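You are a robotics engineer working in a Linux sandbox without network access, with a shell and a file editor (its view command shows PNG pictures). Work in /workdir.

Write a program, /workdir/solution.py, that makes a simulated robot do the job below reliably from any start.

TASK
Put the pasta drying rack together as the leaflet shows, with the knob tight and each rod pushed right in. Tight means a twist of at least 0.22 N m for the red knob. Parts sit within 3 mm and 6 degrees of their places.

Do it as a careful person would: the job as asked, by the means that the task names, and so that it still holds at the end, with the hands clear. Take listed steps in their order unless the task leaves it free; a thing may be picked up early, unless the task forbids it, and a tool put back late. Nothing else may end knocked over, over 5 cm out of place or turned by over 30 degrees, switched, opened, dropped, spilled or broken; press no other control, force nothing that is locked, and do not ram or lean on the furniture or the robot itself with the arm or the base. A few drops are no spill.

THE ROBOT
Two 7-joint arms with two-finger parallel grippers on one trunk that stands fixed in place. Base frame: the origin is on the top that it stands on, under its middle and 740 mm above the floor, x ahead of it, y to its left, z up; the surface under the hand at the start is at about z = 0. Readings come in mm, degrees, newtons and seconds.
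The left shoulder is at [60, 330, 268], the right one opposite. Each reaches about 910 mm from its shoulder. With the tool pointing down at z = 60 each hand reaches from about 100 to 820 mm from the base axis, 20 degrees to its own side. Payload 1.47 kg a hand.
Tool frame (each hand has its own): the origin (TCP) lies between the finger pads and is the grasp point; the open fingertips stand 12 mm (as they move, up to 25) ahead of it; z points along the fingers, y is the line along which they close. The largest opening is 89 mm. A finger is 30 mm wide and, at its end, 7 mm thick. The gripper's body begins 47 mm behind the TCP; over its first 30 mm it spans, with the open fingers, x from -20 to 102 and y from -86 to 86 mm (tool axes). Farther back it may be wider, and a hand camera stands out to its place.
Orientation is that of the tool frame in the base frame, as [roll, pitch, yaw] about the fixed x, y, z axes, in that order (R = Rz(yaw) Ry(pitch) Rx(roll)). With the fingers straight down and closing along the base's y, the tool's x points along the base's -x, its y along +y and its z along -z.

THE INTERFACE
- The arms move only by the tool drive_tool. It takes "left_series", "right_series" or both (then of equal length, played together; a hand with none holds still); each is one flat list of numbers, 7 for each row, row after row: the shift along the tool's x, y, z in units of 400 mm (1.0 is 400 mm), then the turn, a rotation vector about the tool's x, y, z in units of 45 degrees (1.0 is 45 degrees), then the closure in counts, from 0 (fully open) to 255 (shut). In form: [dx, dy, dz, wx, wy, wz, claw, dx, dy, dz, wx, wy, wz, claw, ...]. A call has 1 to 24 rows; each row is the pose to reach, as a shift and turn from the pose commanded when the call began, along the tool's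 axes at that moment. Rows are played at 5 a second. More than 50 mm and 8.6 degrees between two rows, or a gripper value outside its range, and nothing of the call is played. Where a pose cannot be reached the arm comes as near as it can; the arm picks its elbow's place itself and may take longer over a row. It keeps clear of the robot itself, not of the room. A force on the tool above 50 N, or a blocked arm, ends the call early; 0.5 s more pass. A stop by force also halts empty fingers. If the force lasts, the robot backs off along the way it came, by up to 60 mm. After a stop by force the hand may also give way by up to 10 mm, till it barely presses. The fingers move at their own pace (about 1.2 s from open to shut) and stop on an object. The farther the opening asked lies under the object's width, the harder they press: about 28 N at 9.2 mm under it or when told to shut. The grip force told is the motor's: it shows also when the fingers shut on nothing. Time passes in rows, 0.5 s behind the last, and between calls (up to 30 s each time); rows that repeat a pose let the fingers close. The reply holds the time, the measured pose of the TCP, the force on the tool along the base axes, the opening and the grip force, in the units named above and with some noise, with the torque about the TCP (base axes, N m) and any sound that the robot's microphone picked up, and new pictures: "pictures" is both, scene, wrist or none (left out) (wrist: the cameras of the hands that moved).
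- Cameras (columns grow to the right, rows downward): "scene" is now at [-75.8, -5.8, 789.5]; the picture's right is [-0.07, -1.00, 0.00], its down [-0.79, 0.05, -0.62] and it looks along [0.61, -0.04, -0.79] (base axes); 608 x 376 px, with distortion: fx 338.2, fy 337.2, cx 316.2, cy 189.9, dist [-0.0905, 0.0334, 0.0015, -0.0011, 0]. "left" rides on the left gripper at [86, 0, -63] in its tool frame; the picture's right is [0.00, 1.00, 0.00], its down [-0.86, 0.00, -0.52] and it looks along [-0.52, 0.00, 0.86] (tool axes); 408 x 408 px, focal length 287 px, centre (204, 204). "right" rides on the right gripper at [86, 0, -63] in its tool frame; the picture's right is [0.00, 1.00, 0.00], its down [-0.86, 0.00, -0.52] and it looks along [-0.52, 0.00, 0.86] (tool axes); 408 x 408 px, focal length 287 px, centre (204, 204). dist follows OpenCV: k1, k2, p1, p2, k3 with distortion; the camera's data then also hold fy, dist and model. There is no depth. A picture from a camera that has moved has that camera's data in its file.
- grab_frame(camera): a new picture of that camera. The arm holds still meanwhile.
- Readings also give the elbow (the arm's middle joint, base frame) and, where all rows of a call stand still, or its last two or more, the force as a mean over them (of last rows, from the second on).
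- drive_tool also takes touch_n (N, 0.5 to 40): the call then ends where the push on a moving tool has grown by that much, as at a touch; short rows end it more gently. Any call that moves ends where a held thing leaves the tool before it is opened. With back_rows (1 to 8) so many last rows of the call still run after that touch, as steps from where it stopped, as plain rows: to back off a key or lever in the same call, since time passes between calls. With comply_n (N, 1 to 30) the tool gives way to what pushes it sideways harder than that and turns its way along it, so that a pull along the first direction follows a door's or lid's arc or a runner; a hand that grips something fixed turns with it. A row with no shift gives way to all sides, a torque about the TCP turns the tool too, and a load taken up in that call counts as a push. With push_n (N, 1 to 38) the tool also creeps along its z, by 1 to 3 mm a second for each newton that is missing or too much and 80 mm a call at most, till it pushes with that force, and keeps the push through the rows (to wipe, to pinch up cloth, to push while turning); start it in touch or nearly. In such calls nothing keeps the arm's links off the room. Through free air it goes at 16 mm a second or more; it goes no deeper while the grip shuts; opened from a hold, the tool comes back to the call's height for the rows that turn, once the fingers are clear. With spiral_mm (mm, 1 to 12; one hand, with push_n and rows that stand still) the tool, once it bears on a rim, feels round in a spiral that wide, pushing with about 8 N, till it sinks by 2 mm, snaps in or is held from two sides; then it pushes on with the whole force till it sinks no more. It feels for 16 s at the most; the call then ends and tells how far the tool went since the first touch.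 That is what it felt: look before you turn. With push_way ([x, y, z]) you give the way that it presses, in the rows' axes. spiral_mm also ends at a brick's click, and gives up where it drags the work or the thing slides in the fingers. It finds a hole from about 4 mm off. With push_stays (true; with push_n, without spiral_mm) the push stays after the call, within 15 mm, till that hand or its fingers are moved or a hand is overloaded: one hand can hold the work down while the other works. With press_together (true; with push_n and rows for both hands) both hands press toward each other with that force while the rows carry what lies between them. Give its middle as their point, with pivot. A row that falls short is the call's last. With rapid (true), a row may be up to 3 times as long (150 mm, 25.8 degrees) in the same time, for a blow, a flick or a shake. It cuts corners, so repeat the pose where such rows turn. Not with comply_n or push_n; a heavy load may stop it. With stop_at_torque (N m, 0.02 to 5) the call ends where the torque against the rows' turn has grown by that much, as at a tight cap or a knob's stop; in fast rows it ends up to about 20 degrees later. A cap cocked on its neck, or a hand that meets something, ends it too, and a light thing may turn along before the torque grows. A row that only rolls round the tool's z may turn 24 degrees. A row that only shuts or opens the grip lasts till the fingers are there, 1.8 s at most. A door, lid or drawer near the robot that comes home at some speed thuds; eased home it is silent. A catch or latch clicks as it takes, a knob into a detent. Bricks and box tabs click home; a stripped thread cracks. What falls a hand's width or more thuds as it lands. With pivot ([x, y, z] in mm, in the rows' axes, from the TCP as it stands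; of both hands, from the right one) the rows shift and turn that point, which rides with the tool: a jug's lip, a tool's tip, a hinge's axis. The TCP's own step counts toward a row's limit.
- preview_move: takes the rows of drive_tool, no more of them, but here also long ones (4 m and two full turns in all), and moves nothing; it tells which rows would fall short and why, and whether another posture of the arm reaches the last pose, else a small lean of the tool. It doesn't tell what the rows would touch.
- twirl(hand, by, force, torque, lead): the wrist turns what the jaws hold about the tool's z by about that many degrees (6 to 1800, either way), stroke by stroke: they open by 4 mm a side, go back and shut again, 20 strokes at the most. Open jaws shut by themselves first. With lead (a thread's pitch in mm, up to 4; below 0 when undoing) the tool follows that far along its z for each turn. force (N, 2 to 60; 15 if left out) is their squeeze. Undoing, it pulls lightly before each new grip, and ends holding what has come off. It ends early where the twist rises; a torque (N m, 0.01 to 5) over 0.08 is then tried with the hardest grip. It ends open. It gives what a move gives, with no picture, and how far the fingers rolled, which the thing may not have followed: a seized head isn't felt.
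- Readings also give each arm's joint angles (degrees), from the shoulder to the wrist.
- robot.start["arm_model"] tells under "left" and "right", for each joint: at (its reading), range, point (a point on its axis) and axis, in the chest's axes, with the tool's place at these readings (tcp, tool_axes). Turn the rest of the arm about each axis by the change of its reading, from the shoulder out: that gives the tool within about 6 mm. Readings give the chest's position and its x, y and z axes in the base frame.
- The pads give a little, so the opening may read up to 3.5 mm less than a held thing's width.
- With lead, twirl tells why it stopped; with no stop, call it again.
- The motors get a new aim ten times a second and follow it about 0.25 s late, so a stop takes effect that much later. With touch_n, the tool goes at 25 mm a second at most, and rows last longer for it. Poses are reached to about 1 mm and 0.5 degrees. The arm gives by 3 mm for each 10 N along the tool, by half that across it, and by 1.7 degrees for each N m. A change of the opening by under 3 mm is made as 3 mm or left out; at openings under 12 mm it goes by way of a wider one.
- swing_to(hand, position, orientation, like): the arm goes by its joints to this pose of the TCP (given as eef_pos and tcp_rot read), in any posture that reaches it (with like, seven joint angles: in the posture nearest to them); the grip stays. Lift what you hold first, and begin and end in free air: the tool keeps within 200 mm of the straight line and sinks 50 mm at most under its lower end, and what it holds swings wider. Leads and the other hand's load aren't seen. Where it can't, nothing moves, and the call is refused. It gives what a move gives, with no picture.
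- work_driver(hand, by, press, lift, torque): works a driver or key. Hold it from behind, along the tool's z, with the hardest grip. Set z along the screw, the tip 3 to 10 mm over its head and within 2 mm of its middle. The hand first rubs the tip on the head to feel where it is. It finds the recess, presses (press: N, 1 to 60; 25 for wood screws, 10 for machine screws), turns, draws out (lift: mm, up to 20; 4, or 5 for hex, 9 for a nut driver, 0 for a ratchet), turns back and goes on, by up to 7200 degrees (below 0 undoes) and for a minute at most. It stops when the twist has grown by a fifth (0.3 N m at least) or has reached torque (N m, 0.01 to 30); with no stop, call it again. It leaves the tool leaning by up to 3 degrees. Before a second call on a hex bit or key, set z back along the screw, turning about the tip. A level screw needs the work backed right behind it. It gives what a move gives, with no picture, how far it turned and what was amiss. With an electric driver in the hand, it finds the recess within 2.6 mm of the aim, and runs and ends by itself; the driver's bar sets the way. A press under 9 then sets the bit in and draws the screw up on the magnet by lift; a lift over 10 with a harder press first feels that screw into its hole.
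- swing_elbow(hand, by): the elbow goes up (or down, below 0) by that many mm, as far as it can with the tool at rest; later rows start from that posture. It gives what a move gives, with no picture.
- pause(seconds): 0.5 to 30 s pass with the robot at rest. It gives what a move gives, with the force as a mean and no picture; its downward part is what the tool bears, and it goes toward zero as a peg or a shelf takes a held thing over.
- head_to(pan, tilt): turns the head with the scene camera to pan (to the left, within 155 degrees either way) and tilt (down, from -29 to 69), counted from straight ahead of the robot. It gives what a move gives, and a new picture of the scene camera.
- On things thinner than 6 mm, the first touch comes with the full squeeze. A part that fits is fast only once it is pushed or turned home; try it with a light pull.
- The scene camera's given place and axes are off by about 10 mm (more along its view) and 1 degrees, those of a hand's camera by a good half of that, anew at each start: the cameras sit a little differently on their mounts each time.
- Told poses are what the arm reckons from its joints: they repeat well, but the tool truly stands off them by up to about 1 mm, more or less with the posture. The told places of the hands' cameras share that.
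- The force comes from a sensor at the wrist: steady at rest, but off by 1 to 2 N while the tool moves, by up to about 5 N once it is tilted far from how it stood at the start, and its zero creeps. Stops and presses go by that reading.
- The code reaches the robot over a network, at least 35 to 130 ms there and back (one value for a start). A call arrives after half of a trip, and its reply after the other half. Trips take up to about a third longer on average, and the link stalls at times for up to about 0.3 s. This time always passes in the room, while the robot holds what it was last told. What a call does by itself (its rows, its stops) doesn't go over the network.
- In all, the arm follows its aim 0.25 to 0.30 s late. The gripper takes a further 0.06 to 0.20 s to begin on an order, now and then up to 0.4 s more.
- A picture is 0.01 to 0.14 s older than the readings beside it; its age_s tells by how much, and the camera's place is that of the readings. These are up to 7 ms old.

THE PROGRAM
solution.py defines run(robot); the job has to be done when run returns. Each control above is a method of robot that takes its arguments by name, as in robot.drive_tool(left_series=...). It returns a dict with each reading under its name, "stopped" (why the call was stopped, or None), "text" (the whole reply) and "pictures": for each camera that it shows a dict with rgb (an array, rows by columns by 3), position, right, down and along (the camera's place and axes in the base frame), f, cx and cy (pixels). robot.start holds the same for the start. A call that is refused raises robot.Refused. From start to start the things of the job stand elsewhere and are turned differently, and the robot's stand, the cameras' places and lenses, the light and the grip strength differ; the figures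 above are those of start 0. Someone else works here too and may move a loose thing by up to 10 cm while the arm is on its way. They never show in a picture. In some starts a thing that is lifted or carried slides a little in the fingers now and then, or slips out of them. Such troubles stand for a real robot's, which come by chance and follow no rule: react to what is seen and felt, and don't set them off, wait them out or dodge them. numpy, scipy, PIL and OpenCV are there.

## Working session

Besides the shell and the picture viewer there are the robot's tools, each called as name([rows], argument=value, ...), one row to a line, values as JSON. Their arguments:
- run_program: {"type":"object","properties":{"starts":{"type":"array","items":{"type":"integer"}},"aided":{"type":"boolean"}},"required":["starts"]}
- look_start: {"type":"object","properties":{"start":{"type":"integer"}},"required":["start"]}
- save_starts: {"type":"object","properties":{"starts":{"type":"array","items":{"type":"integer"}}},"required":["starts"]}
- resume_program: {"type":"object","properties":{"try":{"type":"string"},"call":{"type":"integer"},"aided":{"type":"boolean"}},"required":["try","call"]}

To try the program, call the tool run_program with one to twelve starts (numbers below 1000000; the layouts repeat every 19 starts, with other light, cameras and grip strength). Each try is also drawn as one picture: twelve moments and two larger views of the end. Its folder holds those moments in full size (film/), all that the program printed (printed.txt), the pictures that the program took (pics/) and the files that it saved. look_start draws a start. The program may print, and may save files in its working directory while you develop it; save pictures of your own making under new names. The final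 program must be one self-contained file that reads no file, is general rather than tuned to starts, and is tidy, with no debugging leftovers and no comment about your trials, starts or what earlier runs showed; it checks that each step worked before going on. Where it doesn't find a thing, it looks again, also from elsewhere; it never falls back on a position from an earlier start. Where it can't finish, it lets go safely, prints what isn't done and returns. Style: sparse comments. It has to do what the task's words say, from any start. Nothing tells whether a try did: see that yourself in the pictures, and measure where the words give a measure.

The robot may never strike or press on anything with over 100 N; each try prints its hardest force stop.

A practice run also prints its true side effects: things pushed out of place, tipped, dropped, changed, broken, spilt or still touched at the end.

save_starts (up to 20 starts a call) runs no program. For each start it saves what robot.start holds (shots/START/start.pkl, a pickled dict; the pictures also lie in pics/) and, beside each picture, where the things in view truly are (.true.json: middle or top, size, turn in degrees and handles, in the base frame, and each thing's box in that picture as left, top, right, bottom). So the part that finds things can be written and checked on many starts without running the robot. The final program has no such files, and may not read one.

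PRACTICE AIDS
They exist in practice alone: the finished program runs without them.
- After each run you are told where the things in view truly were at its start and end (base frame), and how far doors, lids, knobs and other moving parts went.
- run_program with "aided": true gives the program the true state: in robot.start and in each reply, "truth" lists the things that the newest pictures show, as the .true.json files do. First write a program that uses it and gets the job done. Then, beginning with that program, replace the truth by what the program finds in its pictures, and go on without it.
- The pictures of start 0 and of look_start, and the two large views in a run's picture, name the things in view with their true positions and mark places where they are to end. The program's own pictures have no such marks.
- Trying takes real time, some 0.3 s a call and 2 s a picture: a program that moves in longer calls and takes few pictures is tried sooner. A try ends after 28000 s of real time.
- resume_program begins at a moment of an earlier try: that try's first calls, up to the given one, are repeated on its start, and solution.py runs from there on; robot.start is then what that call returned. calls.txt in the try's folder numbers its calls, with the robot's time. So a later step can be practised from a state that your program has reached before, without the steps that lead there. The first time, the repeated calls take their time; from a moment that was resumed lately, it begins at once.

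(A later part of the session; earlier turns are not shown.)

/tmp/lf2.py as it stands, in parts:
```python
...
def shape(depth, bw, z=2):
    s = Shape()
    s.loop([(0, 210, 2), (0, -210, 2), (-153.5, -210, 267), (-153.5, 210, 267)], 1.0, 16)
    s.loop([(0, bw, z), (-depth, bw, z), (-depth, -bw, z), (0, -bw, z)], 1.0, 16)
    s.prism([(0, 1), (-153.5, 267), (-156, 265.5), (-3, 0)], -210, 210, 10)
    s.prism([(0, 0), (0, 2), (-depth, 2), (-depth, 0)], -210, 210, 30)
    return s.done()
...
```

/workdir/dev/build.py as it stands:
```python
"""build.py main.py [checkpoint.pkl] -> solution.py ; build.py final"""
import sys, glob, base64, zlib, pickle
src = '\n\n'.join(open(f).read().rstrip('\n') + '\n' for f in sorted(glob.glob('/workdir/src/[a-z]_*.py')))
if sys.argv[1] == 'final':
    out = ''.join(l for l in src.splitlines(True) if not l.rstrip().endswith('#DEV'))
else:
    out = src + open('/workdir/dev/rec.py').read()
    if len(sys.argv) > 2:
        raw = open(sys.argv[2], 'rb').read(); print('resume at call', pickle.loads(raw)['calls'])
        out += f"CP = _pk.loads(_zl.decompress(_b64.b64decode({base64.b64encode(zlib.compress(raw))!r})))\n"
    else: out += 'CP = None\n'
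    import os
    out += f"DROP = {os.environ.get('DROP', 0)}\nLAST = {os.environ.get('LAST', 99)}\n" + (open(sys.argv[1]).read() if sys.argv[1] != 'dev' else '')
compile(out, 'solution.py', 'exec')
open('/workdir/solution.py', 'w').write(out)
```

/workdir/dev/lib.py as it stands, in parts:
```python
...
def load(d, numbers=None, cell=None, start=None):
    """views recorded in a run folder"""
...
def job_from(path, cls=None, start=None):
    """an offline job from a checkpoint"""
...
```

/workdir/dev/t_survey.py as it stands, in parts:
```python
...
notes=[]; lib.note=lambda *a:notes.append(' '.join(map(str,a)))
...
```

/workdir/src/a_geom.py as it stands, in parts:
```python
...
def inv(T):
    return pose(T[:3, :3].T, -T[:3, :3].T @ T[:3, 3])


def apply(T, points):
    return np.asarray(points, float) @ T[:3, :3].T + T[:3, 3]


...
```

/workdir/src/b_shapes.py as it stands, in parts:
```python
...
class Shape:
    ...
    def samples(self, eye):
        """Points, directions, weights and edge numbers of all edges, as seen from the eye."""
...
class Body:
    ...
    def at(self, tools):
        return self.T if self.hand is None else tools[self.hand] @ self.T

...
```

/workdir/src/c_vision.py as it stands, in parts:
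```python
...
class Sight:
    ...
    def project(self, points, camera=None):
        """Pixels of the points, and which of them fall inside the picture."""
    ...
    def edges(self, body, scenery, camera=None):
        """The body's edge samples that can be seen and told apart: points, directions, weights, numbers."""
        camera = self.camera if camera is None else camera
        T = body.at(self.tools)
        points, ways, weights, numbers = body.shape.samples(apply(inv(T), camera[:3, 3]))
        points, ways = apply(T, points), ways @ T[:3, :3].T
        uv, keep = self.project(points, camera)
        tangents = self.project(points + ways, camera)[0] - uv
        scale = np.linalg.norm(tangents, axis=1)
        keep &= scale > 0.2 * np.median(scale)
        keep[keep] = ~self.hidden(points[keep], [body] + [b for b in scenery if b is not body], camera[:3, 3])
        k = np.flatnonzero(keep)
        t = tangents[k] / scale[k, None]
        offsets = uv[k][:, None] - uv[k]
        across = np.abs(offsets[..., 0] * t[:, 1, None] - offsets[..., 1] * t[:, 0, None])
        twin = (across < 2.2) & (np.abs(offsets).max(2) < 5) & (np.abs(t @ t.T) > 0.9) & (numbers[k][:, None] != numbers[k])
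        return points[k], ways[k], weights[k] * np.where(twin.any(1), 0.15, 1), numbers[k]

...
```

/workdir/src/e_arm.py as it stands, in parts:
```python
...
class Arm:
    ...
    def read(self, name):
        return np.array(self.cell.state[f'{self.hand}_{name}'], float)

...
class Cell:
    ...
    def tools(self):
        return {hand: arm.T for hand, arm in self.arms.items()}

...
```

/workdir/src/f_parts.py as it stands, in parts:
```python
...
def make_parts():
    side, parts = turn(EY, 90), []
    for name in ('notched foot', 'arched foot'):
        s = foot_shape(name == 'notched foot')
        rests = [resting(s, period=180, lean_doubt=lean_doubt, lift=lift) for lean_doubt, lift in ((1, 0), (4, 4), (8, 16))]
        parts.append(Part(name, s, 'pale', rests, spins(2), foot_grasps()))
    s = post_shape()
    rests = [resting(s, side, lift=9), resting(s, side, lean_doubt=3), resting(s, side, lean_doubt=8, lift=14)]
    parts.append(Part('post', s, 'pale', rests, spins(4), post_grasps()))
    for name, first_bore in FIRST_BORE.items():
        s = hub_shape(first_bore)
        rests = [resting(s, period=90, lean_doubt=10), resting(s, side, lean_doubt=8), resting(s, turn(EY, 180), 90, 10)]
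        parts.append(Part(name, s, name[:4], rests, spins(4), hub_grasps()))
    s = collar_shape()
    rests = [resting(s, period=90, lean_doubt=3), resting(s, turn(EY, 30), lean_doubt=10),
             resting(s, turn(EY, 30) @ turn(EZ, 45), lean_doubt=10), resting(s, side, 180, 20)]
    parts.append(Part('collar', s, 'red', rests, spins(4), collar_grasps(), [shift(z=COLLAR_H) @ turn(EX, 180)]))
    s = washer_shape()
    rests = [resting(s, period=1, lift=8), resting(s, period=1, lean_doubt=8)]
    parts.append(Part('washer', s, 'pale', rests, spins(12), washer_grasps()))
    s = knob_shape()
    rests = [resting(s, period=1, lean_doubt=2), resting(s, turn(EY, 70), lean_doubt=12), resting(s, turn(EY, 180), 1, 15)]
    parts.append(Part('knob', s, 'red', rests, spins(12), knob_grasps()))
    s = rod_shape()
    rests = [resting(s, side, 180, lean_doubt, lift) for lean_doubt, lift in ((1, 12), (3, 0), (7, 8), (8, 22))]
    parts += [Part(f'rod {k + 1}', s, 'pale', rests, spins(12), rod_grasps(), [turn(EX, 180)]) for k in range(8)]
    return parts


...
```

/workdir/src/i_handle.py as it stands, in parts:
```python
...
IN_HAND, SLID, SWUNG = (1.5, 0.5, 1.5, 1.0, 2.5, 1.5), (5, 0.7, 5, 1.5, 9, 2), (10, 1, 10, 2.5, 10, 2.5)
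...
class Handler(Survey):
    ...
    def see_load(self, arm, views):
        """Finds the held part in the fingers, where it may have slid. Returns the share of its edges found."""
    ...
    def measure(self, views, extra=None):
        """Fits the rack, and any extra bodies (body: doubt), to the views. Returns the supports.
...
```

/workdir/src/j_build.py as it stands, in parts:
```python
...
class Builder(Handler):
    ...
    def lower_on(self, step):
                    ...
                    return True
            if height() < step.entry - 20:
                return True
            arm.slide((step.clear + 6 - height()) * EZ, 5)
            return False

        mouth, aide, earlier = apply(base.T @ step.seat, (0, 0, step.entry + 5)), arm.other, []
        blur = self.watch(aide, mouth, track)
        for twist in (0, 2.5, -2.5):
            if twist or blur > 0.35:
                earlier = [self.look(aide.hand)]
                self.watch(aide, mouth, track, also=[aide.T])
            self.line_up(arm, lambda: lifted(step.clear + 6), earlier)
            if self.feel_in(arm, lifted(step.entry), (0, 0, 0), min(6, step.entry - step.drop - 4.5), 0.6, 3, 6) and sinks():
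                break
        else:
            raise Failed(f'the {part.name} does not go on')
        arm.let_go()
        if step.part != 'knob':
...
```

View /tmp/s.png

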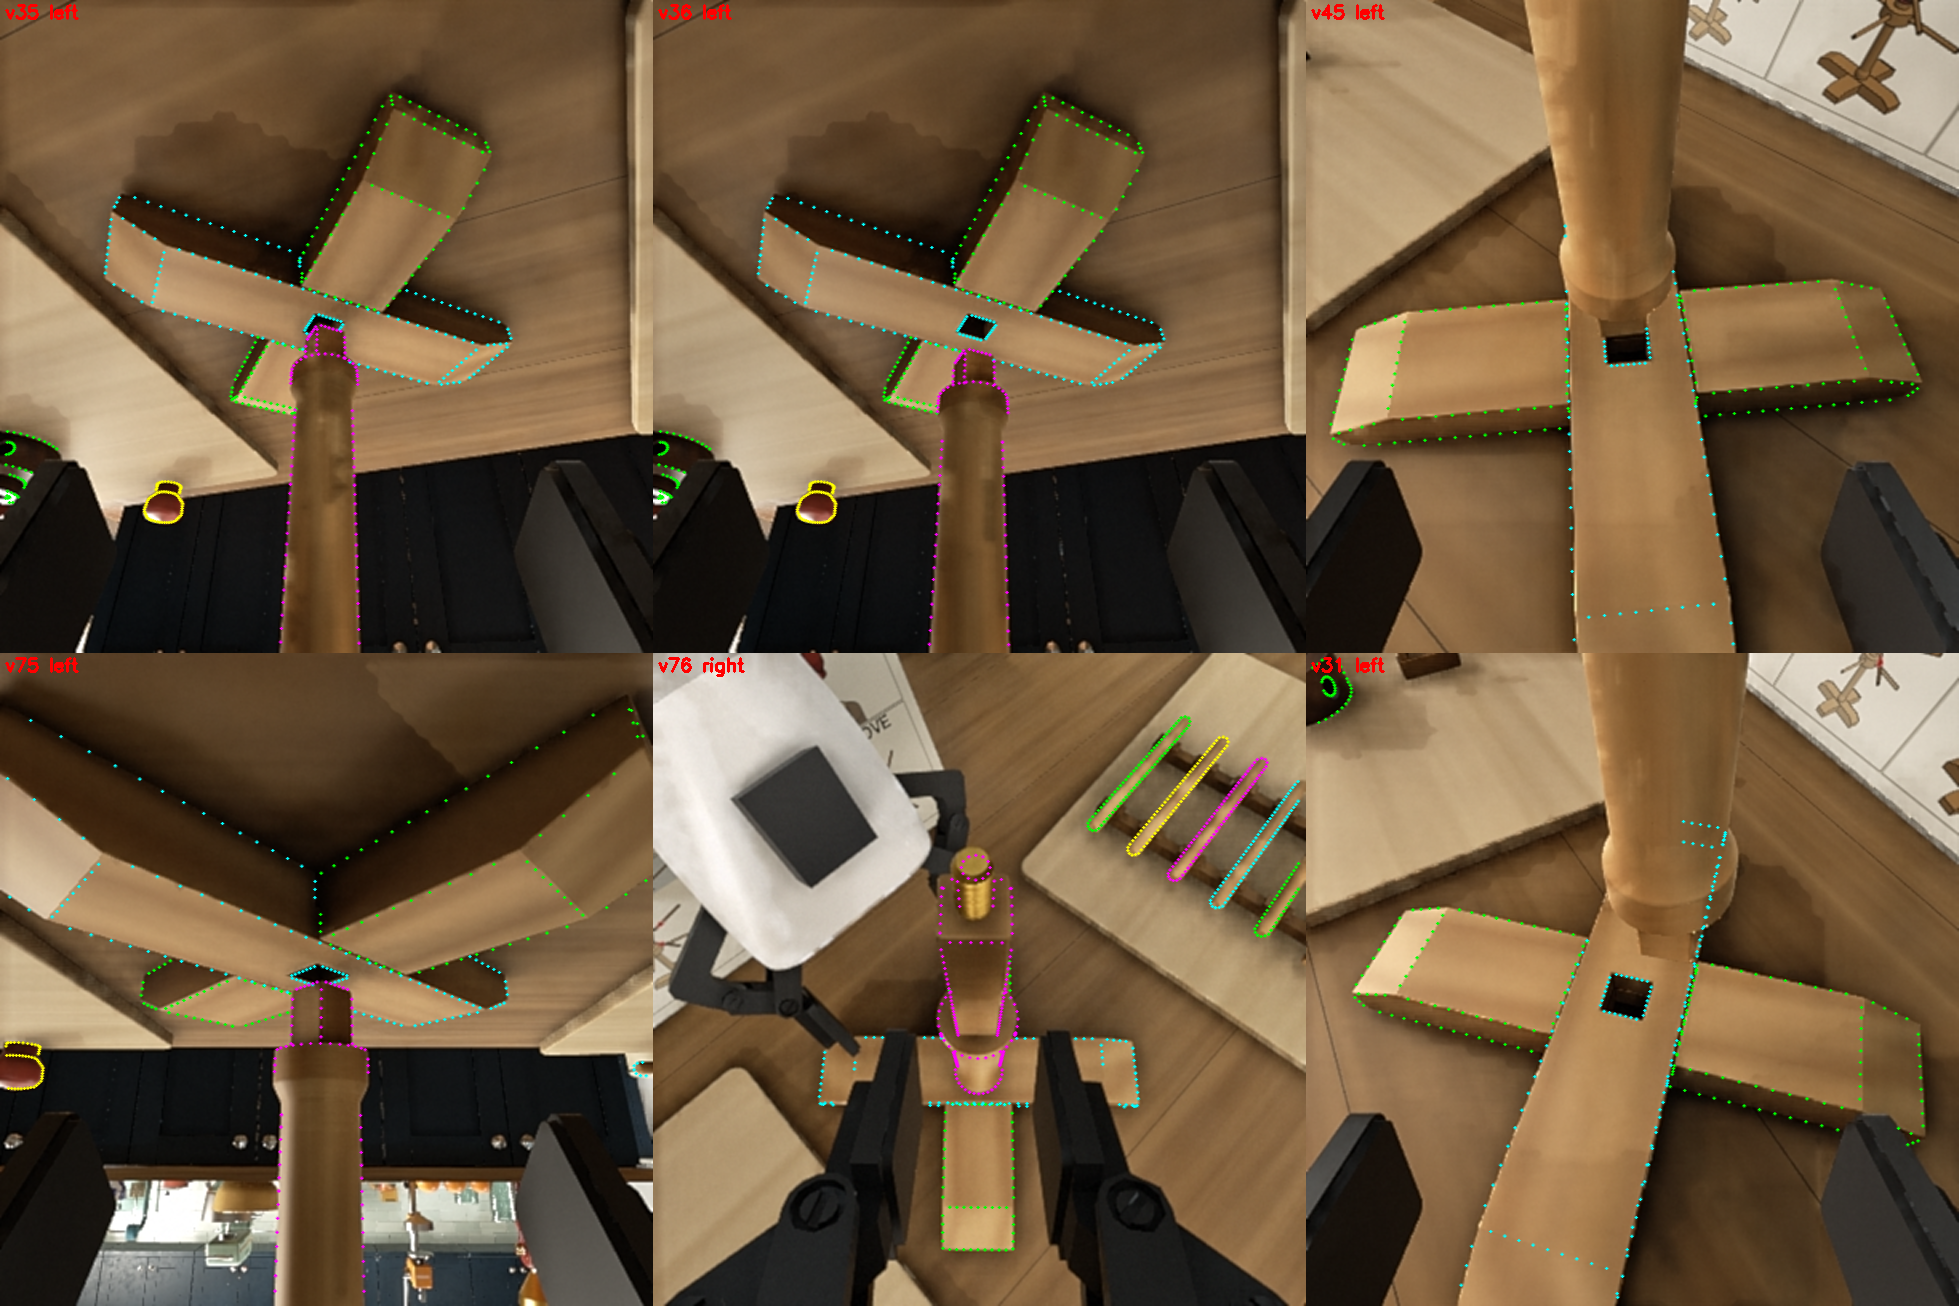

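```bash
cd /workdir/dev; cat > _a.py <<'E'
from lib import *
d='/workdir/runs/056_start97'
job=job_from(d+'/cp_03.pkl')
_,vs=load(d,(31,36,45),job)
post=job.parts['post']
for v in vs:
    for nm,T,h in v.rec['bodies']:
        if nm=='post': post.T,post.hand=T,h
    T=post.at(v.tools); P,W,w,n=post.shape.samples(apply(inv(T),v.camera[:3,3])); P,W=apply(T,P),W@T[:3,:3].T
    uv,keep=v.project(P); sc=np.linalg.norm(v.project(P+W)[0]-uv,axis=1)
    print(v.number,len(P),keep.sum(),'median all',np.median(sc),'inside',np.median(sc[keep]),'edges',len(v.edges(post,job.bodies)[0]))
E
OMP_NUM_THREADS=1 python3 _a.py; cd ..; for s in "3 /,/== 4" "2 /,/== 3" "4 /,/== 5" "5 /,/== 6" "6 /,/== 7" "7 /,/== 8" "8 /,/== 9"; do echo -n "$s: "; for d in runs/04[789]* runs/056*; do echo -n "$(awk "/== $s /" $d/notes.txt | grep -c 'dab at') "; done; echo; done
```

```text
31 312 104 median all 144.47151367501132 inside 1.9652136558651838 edges 0
36 312 126 median all 2.377701948546072 inside 1.1966143860148888 edges 89
45 312 114 median all 30.6550939619247 inside 1.7971375950883137 edges 0
3 /,/== 4: 0 0 0 0 1 1 1 0 0 0 0 1 0 1 0 0 0 1 2 0 0 0 0 6 1 0 0 0 1 0 0 0 0 0 0 0 0 0 0 0 0 36 0 0 
2 /,/== 3: 0 0 0 0 0 0 0 0 0 0 0 0 0 0 0 0 0 0 0 0 0 0 0 0 0 0 0 0 0 0 0 0 0 0 0 0 0 0 0 0 0 0 0 0 
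4 /,/== 5: 0 0 0 0 0 0 0 0 0 0 0 0 0 0 0 0 0 0 0 0 0 0 0 0 0 0 0 0 0 0 0 0 0 0 0 0 0 0 0 0 0 0 0 0 
5 /,/== 6: 0 0 0 0 0 0 0 0 0 0 0 0 0 0 0 0 0 0 0 0 0 0 0 0 0 0 0 0 0 0 2 0 0 0 0 0 0 3 0 0 0 0 0 2 
6 /,/== 7: 0 0 0 0 0 0 0 0 0 0 0 0 0 0 0 0 0 0 0 0 0 0 0 0 0 0 0 0 0 0 0 0 1 0 0 0 0 0 0 0 0 0 0 0 
7 /,/== 8: 0 0 0 0 0 0 0 0 0 0 0 0 0 0 0 0 0 0 0 0 0 0 0 0 0 0 0 0 0 0 0 0 0 0 0 0 0 0 0 0 0 0 0 0 
8 /,/== 9: 1 0 0 0 0 0 0 0 0 0 0 0 0 0 0 1 0 0 0 0 0 0 0 0 1 0 0 2 0 0 0 0 0 0 0 0 0 0 0 2 0 0 0 0 
```

```bash
cd /workdir; python3 - <<'E'
def sub(f,a,b):
    s=open(f).read(); assert s.count(a)==1,(f,a,s.count(a)); open(f,'w').write(s.replace(a,b))
sub('src/c_vision.py','''        keep &= scale > 0.2 * np.median(scale)
''','''        if keep.any():
            keep &= scale > 0.2 * np.median(scale[keep])
''')
E
cd dev; cat > _a.py <<'E'
from lib import *
import lib
d='/workdir/runs/056_start97'
for group in ((34,35),(34,35,31),(43,44),(43,44,36),(74,75),(74,75,71)):
    job=job_from(d+'/cp_03.pkl')
    _,vs=load(d,group,job); vs=sorted(vs,key=lambda v:group.index(v.number))
    post=job.parts['post']
    for nm,T,h in vs[0].rec['bodies']:
        if nm=='post': post.T,post.hand=T,h
    lib.note=lambda *a:None
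    job.see_load(job.arms['right'],vs)
    f=job.measure(vs,{post:IN_HAND})
    print(group,[v.hand for v in vs],f'{f[post].share:.2f}','tip in tool',post.T[:3,3],'tip over hole',(inv(job.parts['arched foot'].T)@post.at(vs[0].tools))[:3,3], 'tool', vs[0].tools['right'][:3,3])
E
export OMP_NUM_THREADS=1; python3 _a.py; (V=1 python3 dry.py 2 > /tmp/o1 & V=1 python3 dry.py 13 > /tmp/o2; wait); grep -A4 "fitting the post" /tmp/o1 /tmp/o2 | cut -c1-120; tail -qn1 /tmp/o1 /tmp/o2; grep -h watch /tmp/o1 | cut -c1-60 | tr '\n' ';'
```

```text
(34, 35) ['right', 'left'] 0.66 tip in tool [-145.07   -1.32  135.95] tip over hole [-0.45 -0.55 29.98] tool [483.4  25.5 228.3]
(34, 35, 31) ['right', 'left', 'left'] 0.63 tip in tool [-148.4    -0.35  135.85] tip over hole [-1.43  1.87 27.75] tool [483.4  25.5 228.3]
(43, 44) ['right', 'left'] 0.64 tip in tool [-147.86    0.26  135.09] tip over hole [-0.21 -1.28 29.88] tool [483.   26.6 229.6]
(43, 44, 36) ['right', 'left', 'left'] 0.72 tip in tool [-147.98    0.05  135.14] tip over hole [-0.16 -1.25 29.82] tool [483.   26.6 229.6]
(74, 75) ['right', 'left'] 0.65 tip in tool [-149.91   -0.24  133.23] tip over hole [-0.81 -0.63 30.1 ] tool [482.3  26.4 230. ]
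(74, 75, 71) ['right', 'left', 'left'] 0.66 tip in tool [-149.64   -0.42  133.47] tip over hole [-0.65 -0.88 30.07] tool [482.3  26.4 230. ]
/tmp/o1:== fitting the post 30 11
/tmp/o1-   take post: right cost 2.3 w15.2 tilt 35 seen 0.80 [0. 0. 0. 0. 0. 0.]
/tmp/o1-    carried to [ 463.59 -161.14  101.8 ]
/tmp/o1-    watch (180, 240, 30, 180) blur 0.67
/tmp/o1-    watch (250, 340, 50, 0) blur 0.19
--
/tmp/o2:== fitting the post 31 12
/tmp/o2-   take post: right cost 2.0 w15.2 tilt 35 seen 0.80 [0. 0. 0. 0. 0. 0.]
/tmp/o2-    carried to [ 580.68 -201.74  101.63]
/tmp/o2-    watch (250, 260, 12, 180) blur 0.48
/tmp/o2-    watch (180, 220, 70, 0) blur 0.30
2 left 0 calls 404 swing 6886 cpu 116 rss 144 site [477.53  35.46] 135
13 left 0 calls 409 swing 8872 cpu 129 rss 143 site [503.65  -9.64] 90
    watch (250, 240, 70, 0) blur 0.27;    watch (180, 240, 30, 180) blur 0.67;    watch (250, 340, 50, 0) blur 0.19;    watch (180, 220, 85, 0) blur 0.26;    watch (180, 340, 85, 0) blur 0.20;    watch (180, 220, 85, 0) blur 0.25;    watch (180, 340, 85, 0) blur 0.26;    watch (180, 340, 85, 0) blur 0.20;    watch (250, 60, 70, 0) blur 0.27;    watch (180, 120, 85, 0) blur 0.25;    watch (250, 120, 70, 0) blur 0.30;    watch (180, 80, 85, 0) blur 0.24;    watch (180, 60, 70, 0) blur 0.28;    watch (180, 80, 30, 0) blur 0.19;    watch (180, 100, 12, 180) blur 0.25;    watch (180, 100, 85, 0) blur 0.25;
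```

```bash
cd /workdir; python3 - <<'E'
def sub(f,a,b):
    s=open(f).read(); assert s.count(a)==1,(f,a,s.count(a)); open(f,'w').write(s.replace(a,b))
sub('src/j_build.py','''        for twist in (0, 2.5, -2.5):
            if twist or blur > 0.35:
''','''        for attempt, twist in enumerate((0, 0, 2, -2)):
            if attempt or blur > 0.35:
''')
E
LAST=5 python3 dev/build.py dev runs/056_start97/cp_03.pkl; sed -n 76,80p runs/056_start97/calls.txt | cut -c1-120; cat src/z_run.py; sed -n 260,420p src/j_build.py
```

```text
resume at call 78
76 160.6 s drive_tool
77 160.7 s grab_frame
78 160.8 s grab_frame
79 163.5 s drive_tool
80 165.0 s swing_to
def run(robot):
    job = Builder(robot)
    job = dev_job(job)  #DEV
    try:
        job.build()
        print('The rack is together, with the knob tight and all eight rods pushed in.')
    except (Failed, robot.Refused) as reason:
        print(f'Stopped, because {reason}. Not done: {", ".join(name for name, _ in job.pending())}.')
    finally:
        job.clear_away()
        poses = [shift(*end) @ turn(out, roll) @ grip(15 * out, heading(out) + side, 0, 14, 0, 0).T
                 for side in (0, 180) for roll in (0, 25, -25)]
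        return out, slant, poses

    def press_home(self, pair):
        """Both hands push two opposite rods to the bottom of their bores at once."""
        arms, ends, outs, ways = list(self.arms.values()), {}, {}, {}

        def options(arm, rod, other):
            out, slant, poses = self.pressing(rod)
            routes = [[shift(*(20 * out + 45 * EZ)) @ T, shift(*8 * slant) @ T, shift(*-10 * slant) @ T] for T in poses]
            return arm.postures(routes, [0, 1, 1] * 2, arm.room(gripper_balls(0), [rod], other), 5, 0.3)

        def cost(rods):
            return sum(min((option[0] for option in options(arm, rod, [])), default=99) for arm, rod in zip(arms, rods))

        for arm, rod, other in zip(arms, min(pair, pair[::-1], key=cost), ([], None)):
            outs[arm], slant, poses = self.pressing(rod)
            ways[arm] = -(18 + off_seat(rod)[2]) * slant
            arm.open_to(0)
            ends[arm] = shift(*8 * slant) @ poses[arm.follow(options(arm, rod, other), alone=other is not None)[1]]
        if any(arm.drive(ends[arm], 5, touch_n=4) for arm in arms):
            raise Failed('the way to the end of a rod is blocked')
        stopped = self.slide_both(ways, 1.4, touch_n=6)
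        span = sum(apply(arm.T, (0, 0, finger_tip(0) - 14)) @ outs[arm] for arm in arms)
        note(f' pressed {bool(stopped)} span {span:.1f}', [a.force for a in arms])  #DEV
        pressed(self, pair, outs)  #DEV
        self.slide_both({arm: 20 * out for arm, out in outs.items()}, 4)
        self.slide_both({arm: 45 * EZ for arm in arms}, 15)
        for arm in arms:
            arm.open_to(OPEN)
        if not stopped or span > 2 * (HUB_R - BORE_DEPTH + 2 * ROD_HALF + 15) + 5:
            raise Failed('two rods do not go right in')

    def straighten(self, rod, views):
        """Closes two fingers round the rod's end, just short of a grip, which swings it into the middle of its play."""
        def tools():
            return [rod.base.T @ rod.seat @ g.T for g in FORKS]

        routes, fork = [[T @ shift(z=-45), T] for T in tools()], FORKS[0]
        plans = [(arm, arm.postures(routes, [g.cost for g in FORKS], arm.room(gripper_balls(fork.opening), [rod], []), 5, 0.3))
                 for arm in self.arms.values()]
        arm, options = min(plans, key=lambda plan: plan[1][0][0] if plan[1] else np.inf)
        arm.open_to(fork.opening)
        k = arm.follow(options, alone=True)[1]
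        self.measure([self.look(arm.hand), *views], dict.fromkeys(self.rods, IN_BORE))
        note(f' straighten {rod.name} {arm.hand} {k}', off_seat(rod))  #DEV
        if not arm.drive(tools()[k], 5, touch_n=3):
            arm.settle(tools()[k], -arm.T[:3, 2])
            arm.open_to(fork.width)
        note('  fork', self.state['stopped'], arm.width, arm.force)  #DEV
        arm.let_go()

    def see_rods(self):
        """Measures the rack and its rods. One that is gone from its bore has to be put in again. Returns the views from above."""
        views, spot = self.find_rack(), apply(self.rack[0].T, (0, 0, 200))
        for arm in self.arms.values():
            views += self.look_at(arm, spot, 290, around(self.ahead - arm.chain.side * 80), (12, 22, 32))
        self.measure(views)
        for number, rod in self.filled.items():
            if locate(views, rod, NEAR_BORE, self.bodies, [(0.5, 0.1)] * len(views), 1000) < 0.4:
                rod.place, rod.base, rod.seat = rod.T, None, None
                self.done.remove((self.fit_rod, number))
                del self.filled[number]
                raise self.lose(rod)
        self.measure(views, dict.fromkeys(self.rods, IN_BORE))
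        note(' final proud', np.array([off_seat(rod)[2] for rod in self.filled.values()]), 'askew', np.array([off_seat(rod)[1] for rod in self.filled.values()]))  #DEV
        true_rods(self, views)  #DEV
        return views[-2:]

    def inspect(self):
        """Pushes in the rods that stand proud and straightens those that stand askew. A second round mends what is left."""
        views = self.see_rods()
        for leeway in (ASKEW, 2 * ASKEW):
            for k in range(0, len(BORES), 2):
                pair = self.filled[k], self.filled[k + 1]
                if max(off_seat(rod)[2] for rod in pair) > PROUD:
                    self.press_home(pair)
                    views = self.see_rods()
            askew = [rod for rod in self.rods if abs(off_seat(rod)[1]) > leeway]
            for rod in askew:
                with suppress(Failed):
                    self.straighten(rod, views)
            if askew:
                views = self.see_rods()
        if max(off_seat(rod)[2] for rod in self.rods) > PROUD + 1:
            raise Failed('a rod is not right in')

    def pending(self):
        """The steps that are not done, in the leaflet's order: name, and method with arguments."""
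        steps = [('finding the parts', (self.survey,)), ('placing the notched foot', (self.set_foot,))]
        steps += [(f'fitting the {step.part}', (self.fit_part, k)) for k, step in enumerate(STACK)]
        steps += [('tightening the knob', (self.tighten,)), ('finding the bores', (self.fix_stack,))]
        steps += [(f'putting in rod {k + 1}', (self.fit_rod, k)) for k in range(len(BORES))]
        steps.append(('making sure that all rods are right in', (self.inspect,)))
        return [step for step in steps if step[1] not in self.done]

    def build(self):
        """Does the steps in turn. After a mishap it looks round and tries again, a little differently."""
        mishaps, troubled = Counter(), False
        while self.pending():
            name, step = self.pending()[0]
            self.dither = 1.5 * mishaps[name]
            begin(self, name)  #DEV
            try:
                if (self.survey,) in self.done and (troubled or not set(self.parts.values()) <= set(self.bodies)):
                    self.recover()
                troubled = False
                step[0](*step[1:])
                self.done.add(step)
            except (Failed, self.robot.Refused):
                mishap_note(self)  #DEV
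                mishaps[name] += 1
                troubled = True
                if mishaps[name] > 6:
                    raise

    def clear_away(self):
        """Sets down what is still held and takes both hands away from the rack."""
        troubles, self.dither = (Failed, self.robot.Refused), 0.0
        for arm in self.arms.values():
            with suppress(*troubles):
                if not arm.load and arm.claw == 255:
                    arm.let_go()
        for arm in self.arms.values():
            with suppress(*troubles):
                if arm.load:
                    self.put_back(arm)
            with suppress(*troubles):
                if arm.load:
                    arm.slide(-arm.T[2, 3] * EZ, 5, touch_n=3)
                    arm.let_go()
            with suppress(*troubles):
                arm.park()
```

resume_program(try="runs/056_start97", call=78)

```text
start 97: the program ran to its end; ended at 284 s after 71 calls; force stops 0; side effects: none; picture: runs/057_start97/film.png
truly, at the start (base frame, mm): notched foot middle [548.0, 67.0, 12.0], turned -8.0 degrees; arched foot middle [388.0, -280.0, 22.0], turned 90.0 degrees; rack post middle [464.0, -261.0, 35.0], turned -180.0 degrees; pale hub middle [553.0, -385.0, 29.0], turned 90.0 degrees; drying rod middle [654.0, 342.0, 27.0], turned 7.0 degrees; drying rod middle [616.0, 337.0, 27.0], turned 7.0 degrees; drying rod middle [578.0, 333.0, 27.0], turned 7.0 degrees; drying rod middle [541.0, 329.0, 27.0], turned 7.0 degrees; red collar middle [656.0, -388.0, 18.0], turned 136.0 degrees; dark hub middle [553.0, -275.0, 29.0], turned 90.0 degrees; drying rod middle [503.0, 324.0, 27.0], turned 7.0 degrees; drying rod middle [465.0, 320.0, 27.0], turned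 7.0 degrees; drying rod middle [428.0, 315.0, 27.0], turned 7.0 degrees; drying rod middle [390.0, 311.0, 27.0], turned 7.0 degrees; brass washer middle [638.0, -320.0, 19.0], turned 90.0 degrees; red knob middle [663.0, -199.0, 26.0], turned -129.0 degrees
truly, at the end (base frame, mm): notched foot middle [476.0, 33.0, 12.0], turned -45.0 degrees; arched foot middle [476.0, 33.0, 12.0], turned -135.0 degrees; rack post middle [476.0, 33.0, 135.0], turned 135.0 degrees; pale hub middle [476.0, 33.0, 180.0], turned 133.0 degrees; drying rod middle [541.0, 329.0, 27.0], turned 7.0 degrees; red collar middle [656.0, -388.0, 18.0], turned 136.0 degrees; dark hub middle [553.0, -275.0, 29.0], turned 90.0 degrees; drying rod middle [503.0, 324.0, 27.0], turned 7.0 degrees; drying rod middle [465.0, 320.0, 27.0], turned 7.0 degrees; drying rod middle [428.0, 315.0, 27.0], turned 7.0 degrees; drying rod middle [390.0, 311.0, 27.0], turned 7.0 degrees; brass washer middle [638.0, -320.0, 19.0], turned 90.0 degrees; red knob middle [663.0, -199.0, 26.0], turned -129.0 degrees; pasta rack leaflet middle [187.0, -22.0, 133.0], turned 88.0 degrees; hub board middle [513.0, -260.0, 18.0], turned 90.0 degrees; rod board middle [518.0, 366.0, 14.0], turned 97.0 degrees
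```

```bash
cd /workdir; awk '/== 3 /,/== 4 /' runs/057_start97/notes.txt | cut -c1-170
```

```text
[78 v0] == 3 fitting the post t=161 real=113 cpu=1 rss=88
[81 v1] take post: right cost 2.3 w15.2 tilt 35 seen 0.70 [ 0.59  2.02 -1.22  0.7   1.15  0.18]
[84 v2]  between the fingers 0.67 [-0.27 -1.11  0.56 -0.33  0.9  -0.06]
[87 v3]  width 15.9 in hand 0.62 0.57 [ 0.55  0.76  0.15 -0.67  0.1   0.27]
[88 v3]  carried to [ 464.4 -163.3  102.2]
[95 v3]  watch (250, 300, 12, 180) blur 0.47
[102 v4]  watch (180, 220, 30, 180) blur 0.25
[104 v6]  width 15.9 in hand 0.66 0.61 [ 7.31 -0.62 11.37  0.22  4.    0.02]
[104 v6]    0.85/0.85/421: notc 0.86 arch 0.85 post 0.63 [ 0.24 -0.14  0.19 -0.09 -0.18 -0.03] [-0.28  0.07  0.6   0.08  0.09 -0.09]
[107 v8]    0.84/0.84/426: notc 0.86 arch 0.82 post 0.67 [ 0.33  0.1   0.09 -0.01  0.01  0.02] [-0.11  0.1   0.09 -0.09 -0.    0.06]
[111 v8]  down False [ 0.54  0.4  -0.27 -0.06 -0.03 -0.24] [0.1 0.4 3. ]
[115 v10]    0.85/0.85/274: notc 0.89 arch 0.78 post 0.72 [ 0.4  -0.09  0.06 -0.01 -0.02 -0.11] [ 0.25 -0.16 -0.07 -0.    0.01 -0.  ]
[115 v10]  off [  0.15  -0.06  -0.13  -0.01  -0.03 -89.9 ]
[115 v10] == 4 fitting the pale hub t=228 real=194 cpu=17 rss=199
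```

```bash
cd /workdir; mkdir -p bak/ctx14b && cp src/*.py bak/ctx14b/; python3 dev/build.py dev; grep -n "^DROP\|^LAST\|^CP" solution.py | cut -c1-80
cat > dev/sum.sh <<'E'
#!/bin/bash
# sum.sh NNN : mishaps and final numbers of a batch
for d in /workdir/runs/$1_*; do echo "== ${d##*_} dabs $(grep -c 'dab at' $d/notes.txt) refused $(grep -c REFUSED $d/notes.txt) $(grep final $d/notes.txt | tail -1 | sed 's/.*final//; s/  */ /g' | cut -c1-130)"; grep "MISHAP\|find \|touched\|wide\|Traceback" $d/notes.txt | sed 's/stopped.*measured one/left the tool/; s/is not where it should be/lost/' | cut -c1-130; done
E
chmod +x dev/sum.sh
```

```text
2477:CP = None
2478:DROP = 0
2479:LAST = 99
```

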